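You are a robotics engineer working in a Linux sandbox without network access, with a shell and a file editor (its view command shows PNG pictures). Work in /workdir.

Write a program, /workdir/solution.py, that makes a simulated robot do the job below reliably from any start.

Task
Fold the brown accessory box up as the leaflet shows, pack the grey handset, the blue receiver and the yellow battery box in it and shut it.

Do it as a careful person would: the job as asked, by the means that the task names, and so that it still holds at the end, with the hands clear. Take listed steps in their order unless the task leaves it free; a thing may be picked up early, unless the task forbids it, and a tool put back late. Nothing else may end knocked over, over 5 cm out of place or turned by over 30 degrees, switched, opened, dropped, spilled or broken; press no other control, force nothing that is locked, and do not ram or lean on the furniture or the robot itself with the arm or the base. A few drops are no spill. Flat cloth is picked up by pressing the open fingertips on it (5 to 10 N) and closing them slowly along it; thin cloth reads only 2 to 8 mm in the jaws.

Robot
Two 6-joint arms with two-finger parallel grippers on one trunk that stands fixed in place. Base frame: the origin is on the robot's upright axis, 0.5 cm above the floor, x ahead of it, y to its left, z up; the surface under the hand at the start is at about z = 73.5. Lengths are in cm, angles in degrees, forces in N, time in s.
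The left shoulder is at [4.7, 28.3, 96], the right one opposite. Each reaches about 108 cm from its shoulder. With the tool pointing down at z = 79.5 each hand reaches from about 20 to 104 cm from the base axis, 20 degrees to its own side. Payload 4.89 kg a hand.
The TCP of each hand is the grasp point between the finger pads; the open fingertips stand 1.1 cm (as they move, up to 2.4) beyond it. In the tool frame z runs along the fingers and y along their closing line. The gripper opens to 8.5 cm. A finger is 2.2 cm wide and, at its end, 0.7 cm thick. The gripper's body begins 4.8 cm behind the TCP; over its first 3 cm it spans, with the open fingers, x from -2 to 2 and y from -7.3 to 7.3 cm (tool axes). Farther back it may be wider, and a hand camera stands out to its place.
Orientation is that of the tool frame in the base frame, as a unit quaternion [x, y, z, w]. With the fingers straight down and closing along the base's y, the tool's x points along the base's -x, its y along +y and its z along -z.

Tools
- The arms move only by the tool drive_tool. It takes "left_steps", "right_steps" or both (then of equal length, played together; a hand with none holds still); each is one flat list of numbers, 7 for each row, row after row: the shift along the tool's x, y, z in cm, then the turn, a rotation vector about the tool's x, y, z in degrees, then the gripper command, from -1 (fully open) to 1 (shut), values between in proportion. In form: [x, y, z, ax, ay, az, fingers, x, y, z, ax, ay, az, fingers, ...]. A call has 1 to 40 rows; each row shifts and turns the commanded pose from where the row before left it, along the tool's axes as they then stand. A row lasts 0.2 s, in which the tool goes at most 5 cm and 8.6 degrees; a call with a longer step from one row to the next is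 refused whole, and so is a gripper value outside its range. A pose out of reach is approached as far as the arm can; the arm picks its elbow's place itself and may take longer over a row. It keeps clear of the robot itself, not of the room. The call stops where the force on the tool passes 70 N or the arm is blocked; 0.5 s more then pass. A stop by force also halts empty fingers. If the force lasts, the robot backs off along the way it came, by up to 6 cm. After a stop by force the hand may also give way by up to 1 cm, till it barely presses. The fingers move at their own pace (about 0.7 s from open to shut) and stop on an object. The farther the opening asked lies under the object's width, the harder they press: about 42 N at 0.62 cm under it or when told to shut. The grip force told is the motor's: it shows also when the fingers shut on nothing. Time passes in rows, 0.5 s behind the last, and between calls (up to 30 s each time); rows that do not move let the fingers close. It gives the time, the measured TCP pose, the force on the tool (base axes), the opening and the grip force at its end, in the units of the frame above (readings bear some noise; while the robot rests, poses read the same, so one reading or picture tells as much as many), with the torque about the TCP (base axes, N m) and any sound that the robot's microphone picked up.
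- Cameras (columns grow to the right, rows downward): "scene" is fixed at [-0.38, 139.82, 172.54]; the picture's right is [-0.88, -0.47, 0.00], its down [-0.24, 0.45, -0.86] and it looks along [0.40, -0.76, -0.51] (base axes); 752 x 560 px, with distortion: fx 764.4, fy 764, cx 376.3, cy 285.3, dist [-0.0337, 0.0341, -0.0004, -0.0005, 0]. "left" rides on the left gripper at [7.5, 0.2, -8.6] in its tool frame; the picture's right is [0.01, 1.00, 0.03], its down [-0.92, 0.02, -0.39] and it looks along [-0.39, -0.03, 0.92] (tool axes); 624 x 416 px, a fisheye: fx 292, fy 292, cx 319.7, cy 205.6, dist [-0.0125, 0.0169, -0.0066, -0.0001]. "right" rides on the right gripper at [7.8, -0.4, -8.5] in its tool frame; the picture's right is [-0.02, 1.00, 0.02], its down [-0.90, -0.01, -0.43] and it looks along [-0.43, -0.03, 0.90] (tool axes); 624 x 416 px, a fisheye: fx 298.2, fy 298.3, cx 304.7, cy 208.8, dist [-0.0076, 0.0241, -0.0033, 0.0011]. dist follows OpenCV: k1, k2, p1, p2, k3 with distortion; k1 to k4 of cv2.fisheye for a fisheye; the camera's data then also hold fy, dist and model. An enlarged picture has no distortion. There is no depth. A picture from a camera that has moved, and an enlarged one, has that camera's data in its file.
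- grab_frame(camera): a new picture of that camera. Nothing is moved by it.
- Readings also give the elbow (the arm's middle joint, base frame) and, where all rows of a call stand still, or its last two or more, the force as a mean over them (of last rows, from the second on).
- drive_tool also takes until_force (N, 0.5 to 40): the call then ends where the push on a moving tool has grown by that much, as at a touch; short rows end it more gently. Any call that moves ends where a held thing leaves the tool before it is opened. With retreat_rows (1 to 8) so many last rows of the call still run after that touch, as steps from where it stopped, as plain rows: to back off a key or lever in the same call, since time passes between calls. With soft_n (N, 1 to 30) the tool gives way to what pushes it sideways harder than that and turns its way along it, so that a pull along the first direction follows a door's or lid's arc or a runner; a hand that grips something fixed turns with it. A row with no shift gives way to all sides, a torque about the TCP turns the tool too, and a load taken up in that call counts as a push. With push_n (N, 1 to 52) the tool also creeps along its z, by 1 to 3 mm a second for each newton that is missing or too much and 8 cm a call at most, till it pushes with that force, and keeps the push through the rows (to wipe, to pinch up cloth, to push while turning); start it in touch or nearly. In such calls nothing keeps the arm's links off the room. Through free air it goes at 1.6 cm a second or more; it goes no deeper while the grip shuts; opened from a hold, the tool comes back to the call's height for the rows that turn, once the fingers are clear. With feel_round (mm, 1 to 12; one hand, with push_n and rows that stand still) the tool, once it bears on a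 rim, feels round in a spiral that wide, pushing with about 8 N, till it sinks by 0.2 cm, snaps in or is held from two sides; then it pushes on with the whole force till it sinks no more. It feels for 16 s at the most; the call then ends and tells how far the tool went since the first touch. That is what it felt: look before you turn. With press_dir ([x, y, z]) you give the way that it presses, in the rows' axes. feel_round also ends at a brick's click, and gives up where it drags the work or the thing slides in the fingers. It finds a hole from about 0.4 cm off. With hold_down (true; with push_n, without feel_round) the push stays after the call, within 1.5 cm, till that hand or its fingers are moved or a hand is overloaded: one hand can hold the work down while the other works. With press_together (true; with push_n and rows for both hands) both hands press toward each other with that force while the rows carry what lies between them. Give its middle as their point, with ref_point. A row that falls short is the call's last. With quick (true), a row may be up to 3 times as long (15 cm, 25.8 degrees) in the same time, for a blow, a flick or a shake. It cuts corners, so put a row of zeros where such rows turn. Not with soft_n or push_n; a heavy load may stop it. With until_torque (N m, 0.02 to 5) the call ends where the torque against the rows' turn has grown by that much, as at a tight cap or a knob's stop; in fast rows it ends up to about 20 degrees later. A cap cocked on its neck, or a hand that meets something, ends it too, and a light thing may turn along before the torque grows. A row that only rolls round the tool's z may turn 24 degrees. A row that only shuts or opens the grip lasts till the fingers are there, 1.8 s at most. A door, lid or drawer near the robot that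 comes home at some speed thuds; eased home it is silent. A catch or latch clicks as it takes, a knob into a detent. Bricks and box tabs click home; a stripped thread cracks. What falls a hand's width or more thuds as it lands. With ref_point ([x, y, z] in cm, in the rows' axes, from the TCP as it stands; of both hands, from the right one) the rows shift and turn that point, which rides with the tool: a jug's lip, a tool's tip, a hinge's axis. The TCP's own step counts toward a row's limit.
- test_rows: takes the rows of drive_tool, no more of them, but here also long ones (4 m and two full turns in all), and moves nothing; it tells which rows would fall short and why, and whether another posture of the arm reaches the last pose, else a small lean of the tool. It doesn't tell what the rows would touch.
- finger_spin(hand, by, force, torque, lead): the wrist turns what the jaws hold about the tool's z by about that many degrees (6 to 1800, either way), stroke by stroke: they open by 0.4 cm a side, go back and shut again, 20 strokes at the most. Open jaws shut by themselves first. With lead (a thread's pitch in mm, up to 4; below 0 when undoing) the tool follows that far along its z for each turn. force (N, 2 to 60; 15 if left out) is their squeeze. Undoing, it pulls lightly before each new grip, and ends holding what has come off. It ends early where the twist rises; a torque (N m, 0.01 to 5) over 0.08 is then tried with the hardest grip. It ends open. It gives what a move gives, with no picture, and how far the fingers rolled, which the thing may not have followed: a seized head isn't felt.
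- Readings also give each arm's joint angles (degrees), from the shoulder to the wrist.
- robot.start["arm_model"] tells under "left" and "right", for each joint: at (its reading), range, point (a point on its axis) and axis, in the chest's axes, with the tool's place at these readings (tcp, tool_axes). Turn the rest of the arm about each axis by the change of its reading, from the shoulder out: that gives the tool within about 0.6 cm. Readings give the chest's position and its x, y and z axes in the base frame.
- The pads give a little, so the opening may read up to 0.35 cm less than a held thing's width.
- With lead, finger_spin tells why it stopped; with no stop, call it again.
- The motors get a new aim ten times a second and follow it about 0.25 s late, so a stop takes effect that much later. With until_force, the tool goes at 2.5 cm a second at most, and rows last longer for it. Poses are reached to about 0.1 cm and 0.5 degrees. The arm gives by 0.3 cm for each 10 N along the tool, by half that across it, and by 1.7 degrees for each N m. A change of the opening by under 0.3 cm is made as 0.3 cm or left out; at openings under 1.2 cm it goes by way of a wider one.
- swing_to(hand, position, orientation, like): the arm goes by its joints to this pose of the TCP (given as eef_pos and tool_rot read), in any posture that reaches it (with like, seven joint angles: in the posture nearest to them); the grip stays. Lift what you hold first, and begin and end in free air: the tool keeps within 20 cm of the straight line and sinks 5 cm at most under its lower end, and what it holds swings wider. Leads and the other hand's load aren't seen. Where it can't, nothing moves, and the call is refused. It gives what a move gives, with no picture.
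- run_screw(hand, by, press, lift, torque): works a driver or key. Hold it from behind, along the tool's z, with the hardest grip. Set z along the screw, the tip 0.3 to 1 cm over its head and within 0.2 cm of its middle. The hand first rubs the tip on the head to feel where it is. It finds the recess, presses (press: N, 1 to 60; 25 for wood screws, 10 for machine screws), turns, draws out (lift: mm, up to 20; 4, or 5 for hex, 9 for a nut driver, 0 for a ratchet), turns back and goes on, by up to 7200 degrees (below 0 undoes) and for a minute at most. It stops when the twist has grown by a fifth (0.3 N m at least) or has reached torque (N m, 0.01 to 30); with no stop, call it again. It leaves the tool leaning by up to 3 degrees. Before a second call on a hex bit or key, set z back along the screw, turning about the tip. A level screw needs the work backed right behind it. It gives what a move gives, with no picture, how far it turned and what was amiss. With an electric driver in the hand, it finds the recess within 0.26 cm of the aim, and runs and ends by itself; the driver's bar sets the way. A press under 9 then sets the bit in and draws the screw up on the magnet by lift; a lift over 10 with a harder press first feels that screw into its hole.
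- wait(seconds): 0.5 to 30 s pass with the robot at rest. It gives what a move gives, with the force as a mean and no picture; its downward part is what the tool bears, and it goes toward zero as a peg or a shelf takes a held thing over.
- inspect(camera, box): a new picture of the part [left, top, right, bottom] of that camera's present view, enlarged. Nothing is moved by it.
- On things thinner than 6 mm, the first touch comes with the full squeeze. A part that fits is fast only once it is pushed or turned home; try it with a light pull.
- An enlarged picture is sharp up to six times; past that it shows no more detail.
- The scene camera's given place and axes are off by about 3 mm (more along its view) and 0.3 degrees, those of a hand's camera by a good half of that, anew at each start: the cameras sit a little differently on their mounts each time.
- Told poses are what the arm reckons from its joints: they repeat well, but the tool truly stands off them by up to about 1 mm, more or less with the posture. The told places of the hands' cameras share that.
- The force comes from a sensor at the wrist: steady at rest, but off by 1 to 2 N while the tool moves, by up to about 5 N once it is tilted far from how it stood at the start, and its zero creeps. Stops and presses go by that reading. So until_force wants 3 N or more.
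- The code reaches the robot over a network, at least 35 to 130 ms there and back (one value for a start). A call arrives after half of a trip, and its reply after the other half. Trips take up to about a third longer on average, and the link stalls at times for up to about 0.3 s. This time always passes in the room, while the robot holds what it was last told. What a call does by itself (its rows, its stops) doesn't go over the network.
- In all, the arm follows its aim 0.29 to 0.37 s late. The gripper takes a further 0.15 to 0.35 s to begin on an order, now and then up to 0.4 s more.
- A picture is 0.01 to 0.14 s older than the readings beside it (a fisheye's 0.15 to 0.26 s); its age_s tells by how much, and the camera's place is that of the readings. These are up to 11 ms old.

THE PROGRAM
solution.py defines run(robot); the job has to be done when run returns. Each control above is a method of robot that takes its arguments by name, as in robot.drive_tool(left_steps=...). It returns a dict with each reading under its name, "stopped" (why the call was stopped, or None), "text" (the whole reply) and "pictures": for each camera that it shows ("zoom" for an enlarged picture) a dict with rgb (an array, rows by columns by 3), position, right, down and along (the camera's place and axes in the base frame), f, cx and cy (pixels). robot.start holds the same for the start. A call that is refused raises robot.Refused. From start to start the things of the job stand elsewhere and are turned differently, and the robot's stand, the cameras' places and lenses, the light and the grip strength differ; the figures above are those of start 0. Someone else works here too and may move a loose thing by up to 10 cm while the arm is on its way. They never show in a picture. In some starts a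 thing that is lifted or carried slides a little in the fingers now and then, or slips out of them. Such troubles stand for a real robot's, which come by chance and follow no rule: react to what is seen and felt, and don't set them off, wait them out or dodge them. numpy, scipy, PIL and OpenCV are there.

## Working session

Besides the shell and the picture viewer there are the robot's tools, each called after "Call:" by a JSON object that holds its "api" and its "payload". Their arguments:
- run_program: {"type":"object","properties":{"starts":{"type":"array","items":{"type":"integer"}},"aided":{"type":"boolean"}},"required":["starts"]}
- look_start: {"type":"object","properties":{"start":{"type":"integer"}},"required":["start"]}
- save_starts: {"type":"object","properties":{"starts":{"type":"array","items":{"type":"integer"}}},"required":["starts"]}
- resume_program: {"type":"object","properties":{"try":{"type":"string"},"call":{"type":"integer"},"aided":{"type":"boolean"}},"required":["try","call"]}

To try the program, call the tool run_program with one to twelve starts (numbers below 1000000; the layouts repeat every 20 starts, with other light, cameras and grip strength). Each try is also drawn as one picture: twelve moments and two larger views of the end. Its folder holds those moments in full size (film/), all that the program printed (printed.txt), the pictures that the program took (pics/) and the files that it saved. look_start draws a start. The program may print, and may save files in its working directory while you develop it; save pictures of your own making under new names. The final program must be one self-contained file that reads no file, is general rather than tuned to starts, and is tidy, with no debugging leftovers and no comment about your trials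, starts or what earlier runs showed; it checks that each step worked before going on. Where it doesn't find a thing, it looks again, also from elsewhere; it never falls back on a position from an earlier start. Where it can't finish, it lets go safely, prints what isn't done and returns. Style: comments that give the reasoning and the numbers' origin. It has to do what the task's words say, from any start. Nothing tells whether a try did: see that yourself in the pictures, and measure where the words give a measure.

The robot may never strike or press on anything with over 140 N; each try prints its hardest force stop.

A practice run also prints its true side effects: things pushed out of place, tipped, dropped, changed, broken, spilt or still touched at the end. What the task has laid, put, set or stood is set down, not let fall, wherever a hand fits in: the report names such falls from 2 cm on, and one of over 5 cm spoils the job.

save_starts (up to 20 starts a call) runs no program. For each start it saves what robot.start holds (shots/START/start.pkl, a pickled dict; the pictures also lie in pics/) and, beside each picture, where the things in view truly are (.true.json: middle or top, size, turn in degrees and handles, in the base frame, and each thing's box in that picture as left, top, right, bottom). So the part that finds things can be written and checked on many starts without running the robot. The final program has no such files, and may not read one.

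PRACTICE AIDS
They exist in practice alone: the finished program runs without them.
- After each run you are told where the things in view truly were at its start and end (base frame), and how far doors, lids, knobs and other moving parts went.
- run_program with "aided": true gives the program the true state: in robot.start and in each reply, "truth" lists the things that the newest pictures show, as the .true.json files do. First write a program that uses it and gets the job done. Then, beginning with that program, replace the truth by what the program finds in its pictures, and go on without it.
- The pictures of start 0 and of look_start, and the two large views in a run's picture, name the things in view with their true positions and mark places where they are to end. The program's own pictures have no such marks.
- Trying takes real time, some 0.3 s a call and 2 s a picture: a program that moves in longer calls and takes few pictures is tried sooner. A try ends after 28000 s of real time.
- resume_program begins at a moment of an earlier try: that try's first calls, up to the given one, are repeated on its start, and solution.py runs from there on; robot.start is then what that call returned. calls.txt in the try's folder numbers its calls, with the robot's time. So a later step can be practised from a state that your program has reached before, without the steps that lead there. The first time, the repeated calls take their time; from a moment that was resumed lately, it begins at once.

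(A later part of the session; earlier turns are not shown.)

```bash
cd /workdir; cat dev/core1.py
```

```text
import re
from itertools import chain, product
from operator import itemgetter

import cv2
import numpy as np
from numpy.linalg import norm
from scipy import ndimage
from scipy.spatial.transform import Rotation

X, Y, Z = np.eye(3)
HANDS = {"left": 1, "right": -1}
# Where each arm's first, upright joint axis stands.
SHOULDER = {hand: 6 * X + 42 * side * Y for hand, side in HANDS.items()}

# ---------------------------------------------------------------------------------------------
# The blank, in its own frame: origin on the table under the middle of the floor, y toward the
# lid, x across. All figures are the die-cut's measures in cm; hinges lie in the card's mid-plane.
CARD = 0.3
SIDE_X, END_Y, EAR_Y, WALL = 8.65, 8.15, 7.83, 4.1
TOP, INNER = 0.68, 3.88
WING_X, LID, WING, FLAP = 8.2, 15.3, 3.3, 3.3
LID_Y = END_Y + WALL
FLAP_Y = LID_Y + LID
MIDDLE = 7 * Y
# Width, length and height of what is to be packed, in the order asked.
ITEMS = {"handset": (4.0, 11.0, 1.9), "receiver": (4.2, 9.5, 2.5), "battery box": (2.6, 5.2, 1.6)}


class Trouble(Exception):
    """A step did not work out."""


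def vec(*parts):
    return np.array(parts, float)


def unit(v):
    return np.asarray(v, float) / norm(v)


def sind(deg):
    return np.sin(np.radians(deg))


def cosd(deg):
    return np.cos(np.radians(deg))


def rot(axis, deg):
    return Rotation.from_rotvec(unit(axis) * np.radians(deg)).as_matrix()


def spin(R, S):
    """The turn from axes R to axes S, as a rotation vector in degrees along R's axes."""
    return Rotation.from_matrix(R.T @ S).as_rotvec(degrees=True)


def wrap(deg, period=360):
    return (deg + period / 2) % period - period / 2


def tool_axes(along, camera_side):
    """Tool orientation with the fingers pointing along, and the camera (tool +x) to that side."""
    z = unit(along)
    x = unit(camera_side - z * (camera_side @ z))
    return np.column_stack([x, np.cross(z, x), z])


def tip_length(width):
    """How far the fingertips stand beyond the TCP: they swing on 5.7 cm links, upright at 1 cm."""
    return 2.32 - 5.7 * (1 - np.sqrt(1 - ((width / 2 - 0.52) / 5.7) ** 2)) + 0.0014 * width ** 2


class Pose:
    """Where a hand is to be: TCP, tool axes and opening."""

    def __init__(self, p, R, width):
        self.p, self.R, self.width = np.asarray(p, float), R, width

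    def __add__(self, shift):
        return Pose(self.p + shift, self.R, self.width)

    def opened(self, width):
        return Pose(self.p, self.R, width)

    @property
    def tips(self):
        return self.p + self.R[:, 2] * tip_length(self.width)


class Frame:
    """The blank's frame on the table. Its x always points away from the robot, so with the lid
    to the right it is a mirror image: blank and robot are symmetric, and one plan serves both."""

    def __init__(self, x, y, z, yaw, mirror=1):
        self.origin, self.yaw, self.mirror = vec(x, y, z), yaw, mirror
        self.axes = rot(Z, yaw) * vec(mirror, 1, 1)

    def world(self, p):
        return self.origin + np.asarray(p, float) @ self.axes.T

    def local(self, p):
        return (np.asarray(p, float) - self.origin) @ self.axes

    def toward(self, other, part):
        """The frame part of the way to the other one, turning about the blank's middle."""
        yaw = self.yaw + wrap(other.yaw - self.yaw) * part
        middle = self.world(MIDDLE) * (1 - part) + other.world(MIDDLE) * part
        return Frame(*(middle - rot(Z, yaw) @ MIDDLE), yaw, self.mirror)

    def pose(self, p, along, camera_side, width, finger=None):
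        """The pose that puts the point between the fingertips at p; with finger (a direction),
        the inner edge of the fingertip on that side instead."""
        R = tool_axes(self.axes @ along, self.axes @ camera_side)
        side = 0 if finger is None else np.sign(R[:, 1] @ self.axes @ finger)
        return Pose(self.world(p) - R @ vec(0, side * width / 2, tip_length(width)), R, width)


def blank_frame(x, y, z, yaw):
    return Frame(x, y, z, yaw, 1 if cosd(yaw) > 0 else -1)


def overreach(hand, pose):
    """By how much the pose is too far off. The wrist, 24 cm behind the TCP, gets 91 cm from the
    shoulder; 2 cm short of that the arm is no longer stretched out."""
    return max(norm((pose.p - 24 * pose.R[:, 2] - SHOULDER[hand])[:2]) - 89, 0)


def leaning(toward, deg):
    """Direction of the fingers when the hand leans that way from upright."""
    return -Z * cosd(deg) - np.asarray(toward, float) * sind(deg)


class Arms:
    """Drives the hands through absolute poses and keeps the newest readings."""

    def __init__(self, robot):
        self.robot, self.now, self.clicks = robot, robot.start, 0
        self.aim = {hand: self.at(hand) for hand in HANDS}
        self.zero = {hand: np.zeros(3) for hand in HANDS}

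    def note(self, reply):
        self.now = reply
        self.clicks += str(reply.get("heard")).count("click")

    def at(self, hand):
        R = Rotation.from_quat(self.now[hand + "_tool_rot"]).as_matrix()
        return Pose(self.now[hand + "_eef_pos"], R, min(self.now[hand + "_gripper_width"], 8.5))

    def force(self, hand):
        return np.array(self.now[hand + "_force"]) - self.zero[hand]

    def tare(self, hand):
        """In free air: zero the force, whose offset changes with tilt, and count from where the
        hand truly is, which takes out the arm's 0.1 cm of lag."""
        self.zero[hand] = np.array(self.now[hand + "_force"])
        self.aim[hand] = self.at(hand).opened(self.aim[hand].width)

    def give(self, hand, push):
        """How far beyond a contact to aim for that push (N, base axes). The arm is a spring of
        about 31 N/cm away from its shoulder and 21 N/cm else; the elbow couples reach and height."""
        reach = self.aim[hand].p - SHOULDER[hand]
        turn = rot(Z, np.degrees(np.arctan2(reach[1], reach[0])))
        spring = turn @ np.array([[31, 0, -7], [0, 21, 0], [-7, 0, 21]]) @ turn.T
        return np.linalg.solve(spring, push)

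    def spaced(self, ways, step, turn):
        """The ways with poses put in, one for each row. The hands pass their n-th poses together."""
        dense = {hand: [self.aim[hand]] for hand in ways}
        for i in range(max(map(len, ways.values()))):
            legs = {hand: (dense[hand][-1], way[min(i, len(way) - 1)]) for hand, way in ways.items()}
            count = max(max(norm(b.p - a.p) / step, norm(spin(a.R, b.R)) / turn, 1) for a, b in legs.values())
            for part in np.linspace(0, 1, int(np.ceil(count - 1e-6)) + 1)[1:]:
                for hand, (a, b) in legs.items():
                    R = a.R @ Rotation.from_rotvec(spin(a.R, b.R) * part, degrees=True).as_matrix()
                    dense[hand].append(Pose(a.p + (b.p - a.p) * part, R, b.width))
        return {hand: way[1:] for hand, way in dense.items()}

    def rows(self, hand, way):
        return [float(number) for a, b in zip([self.aim[hand]] + way, way)
                for number in (*((b.p - a.p) @ a.R), *spin(a.R, b.R), np.clip(1 - b.width / 4.25, -1, 1))]

    def move(self, ways, step=4.5, turn=8.4, **options):
        """Play the ways ({hand: poses}). Returns whether a touch asked for ended them early."""
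        while all(ways.values()):
            ways = self.spaced(ways, step, turn)
            steps = {hand + "_steps": self.rows(hand, way[:40]) for hand, way in ways.items()}
            self.note(self.robot.drive_tool(**steps, **options))
            why = self.now["stopped"] or ("a pose is out of reach" if "short" in self.now["text"] else "")
            if not why:
                self.aim.update({hand: way[:40][-1] for hand, way in ways.items()})
                ways = {hand: way[40:] for hand, way in ways.items()}
                continue
            # After a stop the robot holds both hands where they are, not where they were sent.
            done = max(int(re.search(r"row (\d+)|$", why).group(1) or 0) - 2, 0)
            ways = {hand: ways[hand][done:] if hand in ways else [self.aim[hand]] for hand in HANDS}
            self.aim = {hand: self.at(hand).opened(ways[hand][0].width) for hand in HANDS}
            if "until_force" in options and "as was asked" in why:
                return True
            # Card that stops pressing on a finger counts as a lost load. A real loss shows in
            # the opening, which is checked where it matters, so the move goes on.
            if "left the tool" not in why:
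                raise Trouble("a move was cut short: " + why)
        return False

    def go(self, hand, *poses, **options):
        return self.move({hand: poses}, **options)

    def wait(self, seconds):
        self.note(self.robot.wait(seconds=seconds))

    def await_fingers(self, hands):
        """The fingers lag the arm by up to 1.5 s."""
        for _ in range(4):
            if all(abs(self.at(hand).width - self.aim[hand].width) < 0.35 for hand in hands):
                return
            self.wait(0.5)

    def press(self, touches, force):
        """From just above, bear down with that force on what the hands touch at these poses."""
        for hand in touches:
            self.tare(hand)
        self.move({hand: [pose, pose + self.give(hand, -force * Z)] for hand, pose in touches.items()}, step=0.6)
        for _ in range(6):
            missing = {hand: force - self.force(hand)[2] for hand in touches}
            if max(map(abs, missing.values())) < 1.2 + 0.15 * force:
                return
            self.move({hand: [self.aim[hand] + self.give(hand, -min(missing[hand], 8) * Z)] for hand in touches})
        raise Trouble("nothing bore the fingers where they pressed")
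```

```bash
cd /workdir; cat dev/core2.py
```

```text
# ---------------------------------------------------------------------------------------------
# Shapes. Each is a list of slabs: (points round the slab's mid-plane, its thickness as a vector).
def outline(*corners, pitch=0.5):
    corners = np.array([(x, y, 0) for x, y in corners], float)
    return np.vstack([np.linspace(a, b, max(int(norm(b - a) / pitch), 1), endpoint=False)
                      for a, b in zip(corners, np.roll(corners, -1, 0))])


def both_halves(*corners):
    return outline(*corners, *[(-x, y) for x, y in reversed(corners)])


def cut_panels():
    """{name: (the panel it hangs on, direction away from the hinge, hinge's distance, outline)}"""
    top, inner = LID_Y + TOP, LID_Y + TOP + INNER
    panels = {
        "front": ("floor", -Y, END_Y, both_halves((8.78, -END_Y), (8.78, -LID_Y))),
        "top": ("front", -Y, LID_Y, both_halves((8.4, -LID_Y), (8.4, -top))),
        "inner": ("top", -Y, top, both_halves((8.35, -top), (8.08, -inner), (6.6, -inner), (6.3, -inner - CARD),
                                              (3.2, -inner - CARD), (2.9, -inner))),
        "back": ("floor", Y, END_Y, both_halves((SIDE_X, END_Y), (SIDE_X, LID_Y))),
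        "lid": ("back", Y, LID_Y, both_halves((WING_X, LID_Y), (WING_X, FLAP_Y))),
        "flap": ("lid", Y, FLAP_Y, both_halves((7.75, FLAP_Y), (6.55, FLAP_Y + FLAP)))}
    for side, s in SIDES.items():
        flip, rim = vec(s, 1, 1), SIDE_X + WALL
        panels[side + " side"] = ("floor", s * X, SIDE_X, flip * outline(
            (SIDE_X, -EAR_Y), (rim, -EAR_Y), (rim, EAR_Y), (SIDE_X, EAR_Y)))
        panels[side + " wing"] = ("lid", s * X, WING_X, flip * outline(
            (WING_X, 12.85), (9, 13.1), (9.9, 13.85), (10.8, 15.1), (11.5, 16.55), (11.5, 25.5), (WING_X, 26.8)))
        for end, e, tip in (("front", -1, 13.08), ("back", 1, 12.68)):
            panels[f"{side} {end} ear"] = (side + " side", e * Y, EAR_Y, vec(s, e, 1) * outline(
                (8.95, EAR_Y), (12.55, EAR_Y), (12.55, tip - 1.9), (11.5, tip), (8.95, tip)))
    return panels


SIDES = {"near": -1, "far": 1}
FLOOR = both_halves((SIDE_X, -END_Y), (SIDE_X, END_Y))
PANELS = cut_panels()


def box_shape(frame, folds):
    """The blank with its creases bent by folds ({panel: degrees}; flat where not given)."""
    placed = {"floor": (np.eye(3), Z * CARD / 2, FLOOR)}
    for name, (parent, out, distance, points) in PANELS.items():
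        R, shift, _ = placed[parent]
        S = R @ rot(np.cross(out, Z), folds.get(name, 0))
        placed[name] = (S, shift + (R - S) @ out * distance, points)
    return [(frame.world(points @ R.T + shift), frame.axes @ R[:, 2] * CARD) for R, shift, points in placed.values()]


def item_shape(name, frame):
    width, length, height = ITEMS[name]
    points = both_halves((width / 2, -length / 2), (width / 2, length / 2))
    return [(frame.world(points + Z * height / 2), frame.axes[:, 2] * height)]


# ---------------------------------------------------------------------------------------------
# Seeing. Colours are taken as tints, (log red/green, log blue/green) less the table's own, which
# brightness, shade and a camera's cast leave alone. These are the tints of the things' paints.
TINTS = {"table": (0, 0), "card": (0.42, -0.15), "handset": (0.24, 0.11),
         "receiver": (-0.11, 0.55), "battery box": (0.37, -0.7)}
CELL = 0.5
GRID = np.stack(np.meshgrid(np.arange(30, 115, CELL), np.arange(-80, 80, CELL), [0], indexing="ij"), -1)[:, :, 0]


def cells(points):
    """Column and row of points on the plan of the table."""
    return ((points - GRID[0, 0]) / CELL)[..., 1::-1]


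def sample(image, at, outside=np.nan):
    return ndimage.map_coordinates(image, [np.atleast_1d(at[..., 1]), np.atleast_1d(at[..., 0])],
                                   output=float, order=1, cval=outside)


def filled(size, polygons):
    image = np.zeros(size[:2], np.uint8)
    for polygon in polygons:
        cv2.fillPoly(image, [np.rint(polygon * 16).astype(np.int32)], 1, shift=4)
    return image


def footprint(shape):
    return filled(GRID.shape, [cells(points) for points, _ in shape]) > 0


def distance_to(mask):
    return ndimage.distance_transform_edt(~mask) * CELL


class View:
    """A hand camera's picture, sorted into the paints."""

    def __init__(self, picture, hand, mount):
        self.picture = picture
        self.remount(mount)
        self.colour = np.log(cv2.GaussianBlur(picture["rgb"].astype(np.float32), (0, 0), 0.9) + 4)
        self.tint = self.colour[..., ::2] - self.colour[..., 1:2]
        # The lens goes dark 64 degrees off its axis, and the hand's own fingers are in the way.
        rows, columns = np.indices(self.tint.shape[:2])
        self.hidden = np.hypot(columns - picture["cx"], rows - picture["cy"]) > picture["f"] * np.radians(64)
        pad, tip = hand.width / 2, tip_length(hand.width) + 0.2
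        pads = [(1.3, y, z) for y in (pad - 0.2, pad + 1.5) for z in (tip, tip - 4.2)]
        links = [(2.1, pad, tip - 3.8), (2.1, pad + 3.4, tip - 3.8), (2.1, 7.3, -7), (2.1, 0, -7)]
        palm = [(2.2, y, z) for y in (0, 4) for z in (-4.4, -8)]
        for part, s in product((pads, links, palm), (-1, 1)):
            points = np.vstack([part * vec(1, s, 1), part * vec(-1, s, 1)]) @ hand.R.T + hand.p
            self.hidden |= filled(rows.shape, [cv2.convexHull(self.pixels(points).astype(np.float32))]) > 0

    def remount(self, mount):
        """Correct the camera's told place by a shift and a turn along its own axes."""
        told = np.column_stack([self.picture[key] for key in ("right", "down", "along")])
        self.eye = self.picture["position"] + told @ mount[:3]
        self.axes = told @ Rotation.from_rotvec(mount[3:], degrees=True).as_matrix()

    def pixels(self, points):
        lens, q = self.picture, (points - self.eye) @ self.axes
        off = np.hypot(q[..., :1], q[..., 1:2]) + 1e-9
        angle = np.arctan2(off, q[..., 2:])
        bend = np.polyval([*lens["dist"][::-1], 1], np.minimum(angle, 1.3) ** 2)
        return q[..., :2] / off * angle * bend * (lens["f"], lens["fy"]) + (lens["cx"], lens["cy"])

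    def table_tint(self, z):
        """The commonest green in the part of the table that the hands work on."""
        at = self.pixels(GRID[50:110:2, 70:250:2].reshape(-1, 3) + Z * z)
        at = at[sample(self.hidden, at, 1) == 0]
        tints = np.column_stack([sample(self.tint[..., i], at) for i in (0, 1)])
        tint = np.median(tints[tints[:, 0] <= np.median(tints[:, 0])], 0)
        for _ in range(5):
            tint = np.median(tints[norm(tints - tint, axis=1) < 0.1], 0)
        return tint

    def sort(self, table):
        """Give each pixel its share (0 to 1, NaN where hidden) of each paint."""
        tint = self.tint - table
        off = {paint: norm(tint - np.float32(own), axis=2) for paint, own in TINTS.items()}
        self.share = {}
        for paint in TINTS:
            rival = np.min([off[other] for other in TINTS if other != paint], 0)
            self.share[paint] = np.clip(0.5 + (rival - off[paint]) * 6, 0, 1)
        # Card shades into the table through grey, so grey counts only where it is broad. It is
        # then the other hand, the leaflet or an item, and tells nothing about the card behind.
        other = ndimage.binary_opening(np.maximum(self.share["table"], self.share["card"]) < 0.5, np.ones((4, 4)))
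        self.share["card"] = np.clip(0.5 + (off["table"] - off["card"]) * 3, 0, 1)
        self.share["card"][ndimage.binary_dilation(other, iterations=2)] = np.nan
        # White paper can be as little as 0.2 redder than the table.
        self.share["table"] *= np.clip(0.5 + (0.11 - tint[..., 0]) * 12, 0, 1)
        for share in self.share.values():
            share[self.hidden] = np.nan
        return self

    def plan(self, image, z):
        return sample(image, self.pixels(GRID + Z * z))


def plan_of(views, paint, z):
    """On the plan at height z: 1 where all views show the paint, -1 where none, 0 where unseen."""
    votes = np.array([view.plan(view.share[paint], z) * 2 - 1 for view in views])
    return (np.nansum(votes, 0) / np.maximum(np.isfinite(votes).sum(0), 1)).astype(np.float32)


def search(plan, shape_at, yaws, allowed=True):
    """Slide and turn a shape over the plan; it should be all paint, and a 1.5 cm rim round it none.
    Returns the best x, y, yaw and its score, which is 1 for a perfect match and 0 for a blank."""
    best = (0, 0, 0, -1)
    for yaw in yaws:
        polygons = [points[:, 1::-1] / CELL for points, _ in shape_at(Frame(0, 0, 0, yaw))]
        reach = int(np.abs(np.vstack(polygons)).max()) + 5
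        body = filled((2 * reach + 1,) * 2, [polygon + reach for polygon in polygons]) > 0
        rim = ndimage.binary_dilation(body, iterations=4) & ~ndimage.binary_dilation(body)
        score = cv2.filter2D(plan, -1, (body / body.sum() - rim / rim.sum()) / 2, borderType=cv2.BORDER_CONSTANT) * allowed
        if score.max() > best[3]:
            best = (*GRID.reshape(-1, 3)[score.argmax(), :2], yaw, score.max())
    return best


def faces(shape, parts=(-0.5, 0.5)):
    return [points + thickness * part for points, thickness in shape for part in parts]


def silhouette(view, shape):
    return filled(view.hidden.shape, [view.pixels(face) for face in faces(shape, (-0.5, 0, 0.5))])


def find_edges(view, paint, shape, window):
    """For the points on the shape's silhouette, where the paint ends within that many cm.
    Returns their indices, for each the edge as a line in the picture (scaled to read in cm), and
    how many points of the silhouette are in sight at all."""
    rings = [view.pixels(face) for face in faces(shape)]
    at, along = np.vstack(rings), np.vstack([np.roll(ring, -1, 0) - np.roll(ring, 1, 0) for ring in rings])
    normal = along[:, ::-1] * (1, -1) / (norm(along, axis=1, keepdims=True) + 1e-9)
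    mask = silhouette(view, shape)
    normal *= np.where(sample(mask, at + 2 * normal) > 0.5, -1, 1)[:, None]
    scale = view.picture["f"] / norm(np.vstack(faces(shape)) - view.eye, axis=1)
    half = np.maximum(window * scale, 3.5)
    steps = half[:, None] * np.linspace(-1, 1, 49)[1::2]
    probes = at[:, None] + normal[:, None] * steps[..., None]
    expected, seen = sample(mask, probes) > 0.5, sample(view.share[paint], probes)
    visible = ((expected == (steps < 0)) | (abs(steps) < 1.3)).all(1) & np.isfinite(seen).all(1)
    good = visible & (seen[:, 0] > 0.7) & (seen[:, -1] < 0.3)
    offset = (at * normal).sum(1) + (2 * seen.mean(1) - 1) * half
    return np.flatnonzero(good), (normal / scale[:, None])[good], (offset / scale)[good], visible.sum()


def fit(views, paint, shape_of, guess, spread, windows=(1.2, 0.7, 0.35)):
    """Adjust the numbers that shape_of takes till its silhouette lies on the paint's edges.
    Returns them, and what part of the silhouette in sight then lies within 0.3 cm of an edge."""
    guess, spread = np.array(guess, float), np.array(spread, float)
    change = np.zeros(len(guess))
    for window in windows:
        edges = [find_edges(view, paint, shape_of(guess + change * spread), window) for view in views]

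        def misses(change):
            points = np.vstack(faces(shape_of(guess + change * spread)))
            return np.concatenate([(view.pixels(points[which]) * normal).sum(1) - offset
                                   for view, (which, normal, offset, _) in zip(views, edges)])

        # Gauss-Newton with Cauchy weights. Neighbouring points err together, so each counts
        # as if it were off by 0.3 cm.
        miss = misses(change)
        slope = np.column_stack([(misses(change + 0.01 * d) - miss) / 0.01 for d in np.eye(len(guess))])
        start = miss - slope @ change
        for _ in range(5):
            weighted = slope.T / (1 + (3 * miss / window) ** 2) / 0.3 ** 2
            change = -np.linalg.solve(weighted @ slope + np.eye(len(guess)), weighted @ start)
            miss = start + slope @ change
    return guess + change * spread, (abs(miss) < 0.3).sum() / max(sum(edge[3] for edge in edges), 20)


def measure_fold(views, frame, folds, name):
    """The angle of one crease whose silhouette covers most card and least table. Where the panel
    stands in front of other card no angle is better than another, and the expected one is kept."""
    def mismatch(angle):
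        shape = box_shape(frame, {**folds, name: angle})
        wrong = sum(np.nansum(1 - 2 * view.share["card"][silhouette(view, shape) > 0]) for view in views)
        return wrong + 2 * abs(angle - folds[name])

    return min(range(-60 if name.endswith("ear") else 0, 121, 5), key=mismatch)


def table_margin(views, z):
    """For each cell of the plan, how far it lies inside the table's near edge and its two ends.
    The floor is green too, so an edge is a long straight step in colour with the table's on one side."""
    plans = [(np.dstack([view.plan(view.colour[..., i], z) for i in range(3)]), view.plan(view.share["table"], z),
              np.nan_to_num(view.plan(view.share["card"], z))) for view in views]

    def edge(inward, turns, offsets, stretch):
        steps = []
        for colour, table, card in plans:
            def moved(image, count):
                return np.roll(image, np.rint(-count * inward[:2]).astype(int), (0, 1))
            step = np.clip(norm(moved(colour, 1) - moved(colour, -1), axis=2) / 0.15, 0, 1)
            steps.append(step * np.minimum(moved(table, 3), moved(table, 8)) * (1 - moved(card, -2)))
        step = np.nansum(steps, 0) / np.maximum(np.isfinite(steps).sum(0), 1)
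        normals = [rot(Z, turn) @ inward for turn in turns]
        score = np.array([sample(step, cells(offsets[:, None, None] * normal + stretch @ rot(Z, turn).T), 0).mean(1)
                          for turn, normal in zip(turns, normals)])
        i, j = np.unravel_index(score.argmax(), score.shape)
        return turns[i], offsets[j], GRID @ normals[i] - offsets[j], score.max()

    turn, near, margin, _ = edge(X, np.arange(-15, 15, 0.5), np.arange(34, 64, 0.25), np.arange(-50, 50)[:, None] * Y)
    for s in (-1, 1):
        *_, end, score = edge(s * Y, turn + vec(-1, 0, 1), np.arange(-76, -42, 0.25), (near + np.arange(2, 45))[:, None] * X)
        if score > 0.5:
            margin = np.minimum(margin, end)
    return margin


class Table:
    """Where there is room: for each cell, the distance to the table's edge and to what stands on it."""

    def __init__(self, views, z, loose):
        self.margins = table_margin(views, z)
        # One view of the bare top is enough: the others may see the leaflet leaning over it.
        bare = np.any([view.plan(view.share["table"], z) > 0.5 for view in views], 0)
        taken = ~ndimage.binary_opening(bare, iterations=2) & (self.margins > 1.5) & (distance_to(footprint(loose)) > 1.2)
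        self.clearances = distance_to(ndimage.binary_opening(taken, np.ones((4, 4))))

    def margin(self, points):
        return sample(self.margins, cells(points), -5)

    def clearance(self, points):
        return sample(self.clearances, cells(points), 50)
```

```bash
cd /workdir; sed -n 1,360p dev/core3.py
```

```text
# ---------------------------------------------------------------------------------------------
# Room to work. The blank is folded lying across in front of the robot, one hand at each end.
# Where fingertips are set on the table beside it, what it covers, and what the hands sweep low down:
LANDINGS = vec((-14.3, -3.6, 0), (-14.3, -1.4, 0), (-13, 20.4, 0), (-13, 22.6, 0), (0, -18.5, 0), (0, 32.5, 0))
HULL = both_halves((8.2, -17), (12.75, -12), (12.75, 11), (11.5, 25.5), (6.6, 31))[::3]
ROOM = both_halves((8, -24), (13.5, -12), (15.2, -4), (15.2, -1), (13.2, 11), (14, 20), (14, 23), (7, 33))[::3]


def near(frame, radius):
    return norm((GRID - frame.origin)[..., :2], axis=2) < radius


def lack(values, wanted):
    return max(wanted - np.min(values), 0)


def room_left(points, start, goal):
    """How far points lie outside all that is swept by sliding the blank to the goal and folding it."""
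    areas = [(start.toward(goal, part), (14, 25.5)) for part in (0.2, 0.4, 0.6, 0.8)] + [(goal, (16.3, 27.5))]
    outside = [(abs(frame.local(points) - MIDDLE)[..., :2] - half).max(-1) for frame, half in areas]
    rolling_hand = (abs(goal.local(points) - (-3, -20, 0))[..., :2] - (7, 6)).max(-1)
    return np.min(outside + [rolling_hand], 0)


def in_the_way(items, start, goal):
    return [name for name, frame in items.items() if room_left(item_shape(name, frame)[0][0], start, goal).min() < 0]


def working_place(table, items, box, slack):
    """Where best to fold; the blank's own frame if that is within slack of the best."""
    straight = 90 - 90 * box.mirror

    def awkwardness(frame):
        far_side = frame.pose((13.6, -2.5, 0), leaning(X, 4), Y, 0)
        cramped = (lack(table.margin(frame.world(LANDINGS)), 1.5) ** 2 + lack(table.clearance(frame.world(ROOM)), 2) ** 2
                   + overreach("right" if box.mirror > 0 else "left", far_side + 2 * X) ** 2)
        # Both arms are at ease with the floor 63 cm ahead and 4 cm toward the hand that rolls the front.
        return 2 * cramped + norm(vec(frame.origin[0] - 63, frame.origin[1] * box.mirror + 4, wrap(frame.yaw - straight)) / 5) ** 2

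    def with_the_way(frame):
        swept = [table.clearance(box.toward(frame, part).world(HULL)) for part in (0.25, 0.5, 0.75)]
        return awkwardness(frame) + 3 * lack(swept, 1) + 1.5 * len(in_the_way(items, box, frame))

    frames = [Frame(x, y * box.mirror, box.origin[2], straight + turn, box.mirror)
              for x in np.arange(56, 73, 0.7) for y in range(-16, 7, 2) for turn in range(-12, 13, 2)]
    best = min(sorted(frames, key=awkwardness)[:250], key=with_the_way)
    return box if with_the_way(box) < with_the_way(best) + slack else best


def parking_place(table, items, name, start, goal):
    """The nearest spot where an item is out of the way and easy to take again."""
    item, radius = items[name], norm(ITEMS[name][:2]) / 2
    rooms = [room_left(GRID, start, goal) - 3, table.margins - 3, table.clearances - 8,
             82 - norm(abs(GRID) - SHOULDER["left"], axis=2)]
    rooms += [distance_to(footprint(item_shape(other, items[other]))) - 4.5 for other in items if other != name]
    cost = norm((GRID - item.origin)[..., :2], axis=2) + 30 * np.maximum(radius - np.min(rooms, 0), 0)
    return Frame(*GRID.reshape(-1, 3)[cost.argmin(), :2], item.origin[2], 0)


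# How each item is taken and where it goes: the grip's span, the direction in its own frame that the
# fingers' sides face, and its spot in the box. Each is laid with the jaws closing along the box's y,
# which leaves 1.5 cm or more for each finger; the battery box is taken by its ends for that.
PACKING = {"handset": (4.0, Y, (-1.2, 3.7)), "receiver": (4.2, Y, (-1.8, -2.6)), "battery box": (5.2, X, (5.4, -2.3))}
TIPS_UP = 0.45


def best_grip(table, name, item, hand):
    """Upright with the camera toward the robot if it can be; else turned round or leaning, to
    keep off the leaflet or to reach. A lean across the jaws tips the item, so it is the last resort."""
    span, along, _ = PACKING[name]

    def grip(way, pitch, roll):
        p = Z * (TIPS_UP + 1.1 * abs(sind(pitch)) + (span / 2 + 1.7) * abs(sind(roll)))
        return item.pose(p, rot(along, roll) @ leaning(way * along, pitch), way * along, span)

    def awkwardness(choice):
        pose = grip(*choice)
        bulk = vec((10, 2, -9), (10, -2, -9), (-5.5, 0, -10), (0, 7, -3), (0, -7, -3)) @ pose.R.T + pose.p
        return (abs(choice[1]) / 8 + abs(choice[2]) / 2.5 + pose.R[0, 0] + 50 * (pose.R[0, 0] > 0.6)
                + 5 * overreach(hand, pose) + 2 * lack(table.clearance(bulk), 2.5))

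    choice = min(product((1, -1), (0, 10, -10, 20, -20), (0, 4, -4, 8, -8, 12, -12)), key=awkwardness)
    return grip(*choice), choice[1]


class Job:
    def __init__(self, robot):
        self.robot, self.arms = robot, Arms(robot)
        self.tints, self.items, self.folds = {}, {}, {}
        self.box = self.place = self.table = None
        # The table's height as the task tells it, until it has been seen and felt.
        self.z = 73.5

    # ----- Moving about -----
    @property
    def front(self):
        """The hand at the front wall's end of the blank."""
        return "right" if self.box.mirror > 0 else "left"

    @property
    def back(self):
        return "left" if self.box.mirror > 0 else "right"

    def outward(self, hand):
        return Y if hand == self.back else -Y

    def upright(self, x, y, height, camera_side=-X):
        return Frame(x, y, self.z, 0).pose(Z * height, -Z, camera_side, 8.5)

    def raised(self, pose, height):
        return pose + Z * max(0, self.z + height - pose.tips[2])

    def hover(self, goals, height=7.0):
        """Up, and across to over the goals, at a height that clears the box's 4.4 cm walls."""
        ways = {}
        for hand, goal in goals.items():
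            here, there = self.raised(self.arms.aim[hand], height), self.raised(goal, height)
            # The last joint can't go round, so the camera swings by way of the robot's side.
            swings = here.R[1, 0] * there.R[1, 0] < 0 and here.R[0, 0] + there.R[0, 0] > -0.3
            between = Pose((here.p + there.p) / 2, tool_axes(-Z, -X), there.width) if swings else here
            ways[hand] = [here, between, there]
        self.arms.move(ways)
        self.arms.await_fingers(goals)

    def travel(self, goals, height=7.0, check=False):
        """Hover and come down to the goals; with check, only if the box is still seen in its place."""
        self.hover(goals, height)
        if check and not self.box_in_place(self.look()):
            raise Trouble("the box is no longer where it was")
        self.arms.move({hand: [goal + Z * min(1.5, (self.arms.aim[hand].p - goal.p)[2]), goal] for hand, goal in goals.items()})

    def stand_aside(self, *hands):
        self.hover({hand: self.upright(55, 36 * HANDS[hand], 20) for hand in hands}, 20)

    def let_go(self):
        """Loosen the fingers where they are, and lift them out."""
        arms = self.arms
        poses = {hand: arms.at(hand) for hand in HANDS}
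        poses = {hand: pose.opened(min(pose.width + 0.8, 8.5)) + Z * 0.2 for hand, pose in poses.items()}
        arms.move({hand: [pose] for hand, pose in poses.items()})
        arms.await_fingers(HANDS)
        arms.move({hand: [self.raised(pose, 20)] for hand, pose in poses.items()}, step=2)

    def carefully(self, step, *arguments):
        """Returns whether the step ran through; if not, the hands are lifted clear for a new look."""
        try:
            step(*arguments)
            return True
        except Trouble as trouble:
            print("Looking again:", trouble)
            log('  AGAIN', trouble)
            self.let_go()
            return False

    # ----- Looking -----
    def look(self, hands=HANDS):
        # The pictures are a quarter of a second old, so the arms must have been still that long.
        self.arms.wait(0.5)
        views = []
        for hand in hands:
            view = View(self.robot.grab_frame(camera=hand)["pictures"][hand], self.arms.at(hand))
            if hand not in self.tints:
                self.tints[hand] = view.table_tint(self.z)
            views.append(view.sort(self.tints[hand]))
        return views

    def look_around(self):
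        """Ever more views of the table, from well above the 27 cm high leaflet."""
        views = []
        for x, y in ((56, 16), (72, 34), (82, 16), (62, 52)):
            self.hover({hand: self.upright(x, y * side, 37) for hand, side in HANDS.items()}, 30)
            views += self.look()
            if len(views) > 2:
                yield views

    def spot_item(self, name, views, allowed):
        """Look for an item in the allowed cells; it is noted if it is there."""
        plan = plan_of(views, name, self.z + ITEMS[name][2] / 2)
        x, y, yaw, score = search(plan, lambda frame: item_shape(name, frame), range(0, 180, 10), allowed)
        found, match = fit(views, name, lambda p: item_shape(name, Frame(*p)), (x, y, self.z, yaw), (1, 1, 0.05, 8))
        log('  item', name, found, round(score, 2), round(match, 2))
        if score > 0.55 and match > 0.25:
            self.items[name] = Frame(*found[:2], self.z, found[3])
            return True
        return False

    def survey(self):
        for views in self.look_around():
            x, y, yaw, score = search(plan_of(views, "card", self.z), lambda frame: box_shape(frame, {}), range(0, 360, 4))
            found, match = fit(views, "card", lambda p: box_shape(Frame(*p), {}), (x, y, self.z, yaw), (1, 1, 1, 3))
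            log('  blank', found, round(score, 2), round(match, 2))
            if score < 0.5 or match < 0.5:
                continue
            self.box, self.z = blank_frame(*found), found[2]
            on_table = table_margin(views, self.z) > 0
            if all([self.spot_item(name, views, on_table) for name in ITEMS]):
                loose = box_shape(self.box, {}) + [item_shape(name, self.items[name])[0] for name in ITEMS]
                self.table = Table(views, self.z, loose)
                return
        raise Trouble("the blank and the three items were not all found")

    def find_item(self, name):
        on_table = self.table.margins > 0
        if not any(self.spot_item(name, views, on_table) for views in self.look_around()):
            raise Trouble(f"the {name} is nowhere to be seen on the table")

    def fit_box(self, views, start, folds):
        """The match, frame and folds of the best fit from a start. A raised lid swings far for a
        few degrees, so its creases are fitted too."""
        free = ("back", "lid", "flap") if folds.get("back") else ()

        def state(p):
            return Frame(p[0], p[1], self.z, p[2], start.mirror), {**folds, **dict(zip(free, p[3:]))}

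        found, match = fit(views, "card", lambda p: box_shape(*state(p)),
                           [*start.origin[:2], start.yaw] + [folds[name] for name in free], [1, 1, 3] + [8] * len(free))
        return match, *state(found)

    def places_to_try(self, views):
        """Where the box was, where the plan shows it best, then all round within 10 cm."""
        box = self.box
        yield box
        x, y, yaw, _ = search(plan_of(views, "card", self.z), lambda turned: box_shape(Frame(0, 0, 0, turned.yaw, box.mirror), self.folds),
                              box.yaw + np.arange(-45, 46, 3))
        yield Frame(x, y, self.z, yaw, box.mirror)
        for shift in sorted(product(range(-10, 11, 2), range(-10, 11, 2), [0]), key=norm)[1:90]:
            yield Frame(*(box.origin + shift), box.yaw, box.mirror)

    def look_at_box(self):
        """From over the blank's two ends. Once the lid is up the back hand looks from behind instead,
        which shows the lid's height: from under it while it stands open, from above when it is down."""
        x, y, _ = self.box.world(MIDDLE)
        poses = {hand: self.upright(min(x, 68), y + 14 * side, 20, side * Y) for hand, side in HANDS.items()}
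        if self.lid_angle() < 40:
            self.hover(poses, 20)
        else:
            poses[self.back] = self.box.pose((0, 29, 10) if self.lid_angle() < 120 else (0, 20, 22), leaning(Y, 40), Y, 8.5)
            self.travel(poses, 22)
        return self.look()

    def lid_angle(self):
        return self.folds.get("back", 0) + self.folds.get("lid", 0)

    def locate_box(self, *creases):
        """Measure where the box is, and how far these creases are bent."""
        for views in chain([self.look_at_box()], self.look_around()):
            best = (0,)
            for count, start in enumerate(self.places_to_try(views)):
                best = max(best, self.fit_box(views, start, self.folds), key=itemgetter(0))
                if best[0] > (0.65 if count else 0.9):
                    break
            if best[0] > 0.35:
                _, box, folds = best
                for name in creases:
                    folds = {**folds, name: measure_fold(views, box, folds, name)}
                measured = self.fit_box(views, box, folds)
                log('  box match', round(best[0], 2), count, round(measured[0], 2), [round(best[2][name]) for name in creases], [round(measured[2][name]) for name in creases])
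                match, box, folds = measured if measured[0] > best[0] - 0.02 else best
                if match > 0.5:
                    self.box, self.folds = box, folds
                    return
        raise Trouble("the box is not to be made out")

    def box_in_place(self, views):
        """One camera alone can be off by 0.9 cm, two together by half of that."""
        match, box, _ = self.fit_box(views, self.box, self.folds)
        log('  confirm', box.origin - self.box.origin, round(box.yaw - self.box.yaw, 2), round(match, 2))
        return match > 0.4 and norm(box.origin - self.box.origin) < 1.5 / len(views)

    def feel_table(self):
        """The cameras give the table's height to 0.3 cm, which is all of the card's thickness."""
        hand = self.front
        touch = Frame(*self.box.origin, 0).pose(Z * CARD, -Z, HANDS[hand] * Y, 0)
        self.travel({hand: touch + Z * 1.2}, check=True)
        self.arms.press({hand: touch + Z * 0.2}, 5)
        self.z = self.box.origin[2] = self.arms.at(hand).tips[2] - CARD
        for item in self.items.values():
            item.origin[2] = self.z

    # ----- Carrying the items -----
    def way_out(self, hand, pose):
        """The nearest pose toward the shoulder where the hand can turn clear of the leaflet."""
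        toward = unit((SHOULDER[hand] - pose.p) * vec(1, 1, 0))
        poses = [pose + toward * length for length in range(0, 28, 3)]
        return next((pose for pose in poses if self.table.clearance(pose.p)[0] > 14), poses[-1])

    def holds(self, hand, span):
        return self.arms.now[hand + "_grasp_force"] > 5 and abs(self.arms.at(hand).width - span) < 0.4

    def pick(self, name, hand):
        """Returns by how much the hand leans toward its camera, holding the item level."""
        arms, item, span = self.arms, self.items[name], PACKING[name][0]
        over = self.raised(best_grip(self.table, name, item, hand)[0].opened(8.5), 8)
        self.hover({hand: self.way_out(hand, over)})
        arms.go(hand, over)
        if not self.spot_item(name, self.look([hand]), near(item, 3)):
            raise Trouble(f"the {name} is no longer where it was")
        grip, pitch = best_grip(self.table, name, self.items[name], hand)
        ready = grip.opened(span + 2)
        if norm(spin(over.R, grip.R)) > 30:
            arms.go(hand, self.way_out(hand, over))
            self.hover({hand: self.way_out(hand, ready)})
        self.hover({hand: ready}, 3.5)
        if arms.go(hand, ready, until_force=8):
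            raise Trouble(f"the fingers met something on the way round the {name}")
        # 0.3 cm under its width is the jaws' lightest grip, 20 N.
        arms.go(hand, grip.opened(span - 0.3), grip.opened(span - 0.3))
        arms.await_fingers([hand])
        if not self.holds(hand, span):
            raise Trouble(f"the fingers did not get hold of the {name}")
        return pitch

    def carry(self, name, hand, *way):
        self.arms.go(hand, *way, step=3.5)
        if not self.holds(hand, PACKING[name][0]):
            raise Trouble(f"the {name} slipped out of the fingers")

    def lower(self, hand, goal):
        """Lower what the hand holds till it bears. Returns whether that was at the goal's height,
        give or take a slide in the fingers, rather than on top of something."""
        if not self.arms.go(hand, goal + Z * 0.6, until_force=6):
            self.arms.go(hand, goal + Z * -0.6, step=0.15, until_force=4)
        log('  set down', self.arms.at(hand).p - goal.p, self.arms.force(hand))
        return self.arms.at(hand).p[2] < goal.p[2] + 1.3

    def move_item(self, name, place, into_box=False):
        """Take an item to a frame's origin, no higher than it must: 0.6 cm over the other items
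        or the walls. If the place is not free after all, the item is put back."""
        arms, (span, along, _) = self.arms, PACKING[name]
        hand = "left" if self.items[name].origin[1] + place.origin[1] / 2 > 0 else "right"
        self.stand_aside(*HANDS)
        pitch = self.pick(name, hand)
        source, tips = arms.aim[hand], TIPS_UP + 1.1 * abs(sind(pitch))
        goal = place.pose(Z * tips, leaning(-X, pitch), -X, span).opened(source.width)
        lifted, over = (self.raised(pose, tips + (4.95 if into_box else 3.1)) for pose in (source, goal))
        self.carry(name, hand, lifted)
        self.carry(name, hand, self.way_out(hand, lifted), over)
        placed = (not into_box or self.box_in_place(self.look([hand]))) and self.lower(hand, goal)
        if placed:
            self.items[name] = Frame(*place.origin, place.yaw + 90 * along[1])
        else:
            self.carry(name, hand, over, self.way_out(hand, lifted), lifted)
            self.lower(hand, source)
        free = arms.at(hand).opened(span + 0.6)
        arms.go(hand, free)
        arms.await_fingers([hand])
        arms.go(hand, self.raised(free, 6), self.raised(free, 12).opened(8.5), step=2.5)
        if not (placed and self.spot_item(name, self.look([hand]), near(place, 2))):
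            raise Trouble(f"the {name} did not get to its place")

    def bring(self, name, place_now, into_box=False):
        for _ in range(5):
            if self.carefully(self.move_item, name, place_now(), into_box):
                return
            self.locate_box()
            self.find_item(name)
        raise Trouble(f"the {name} could not be moved")
```

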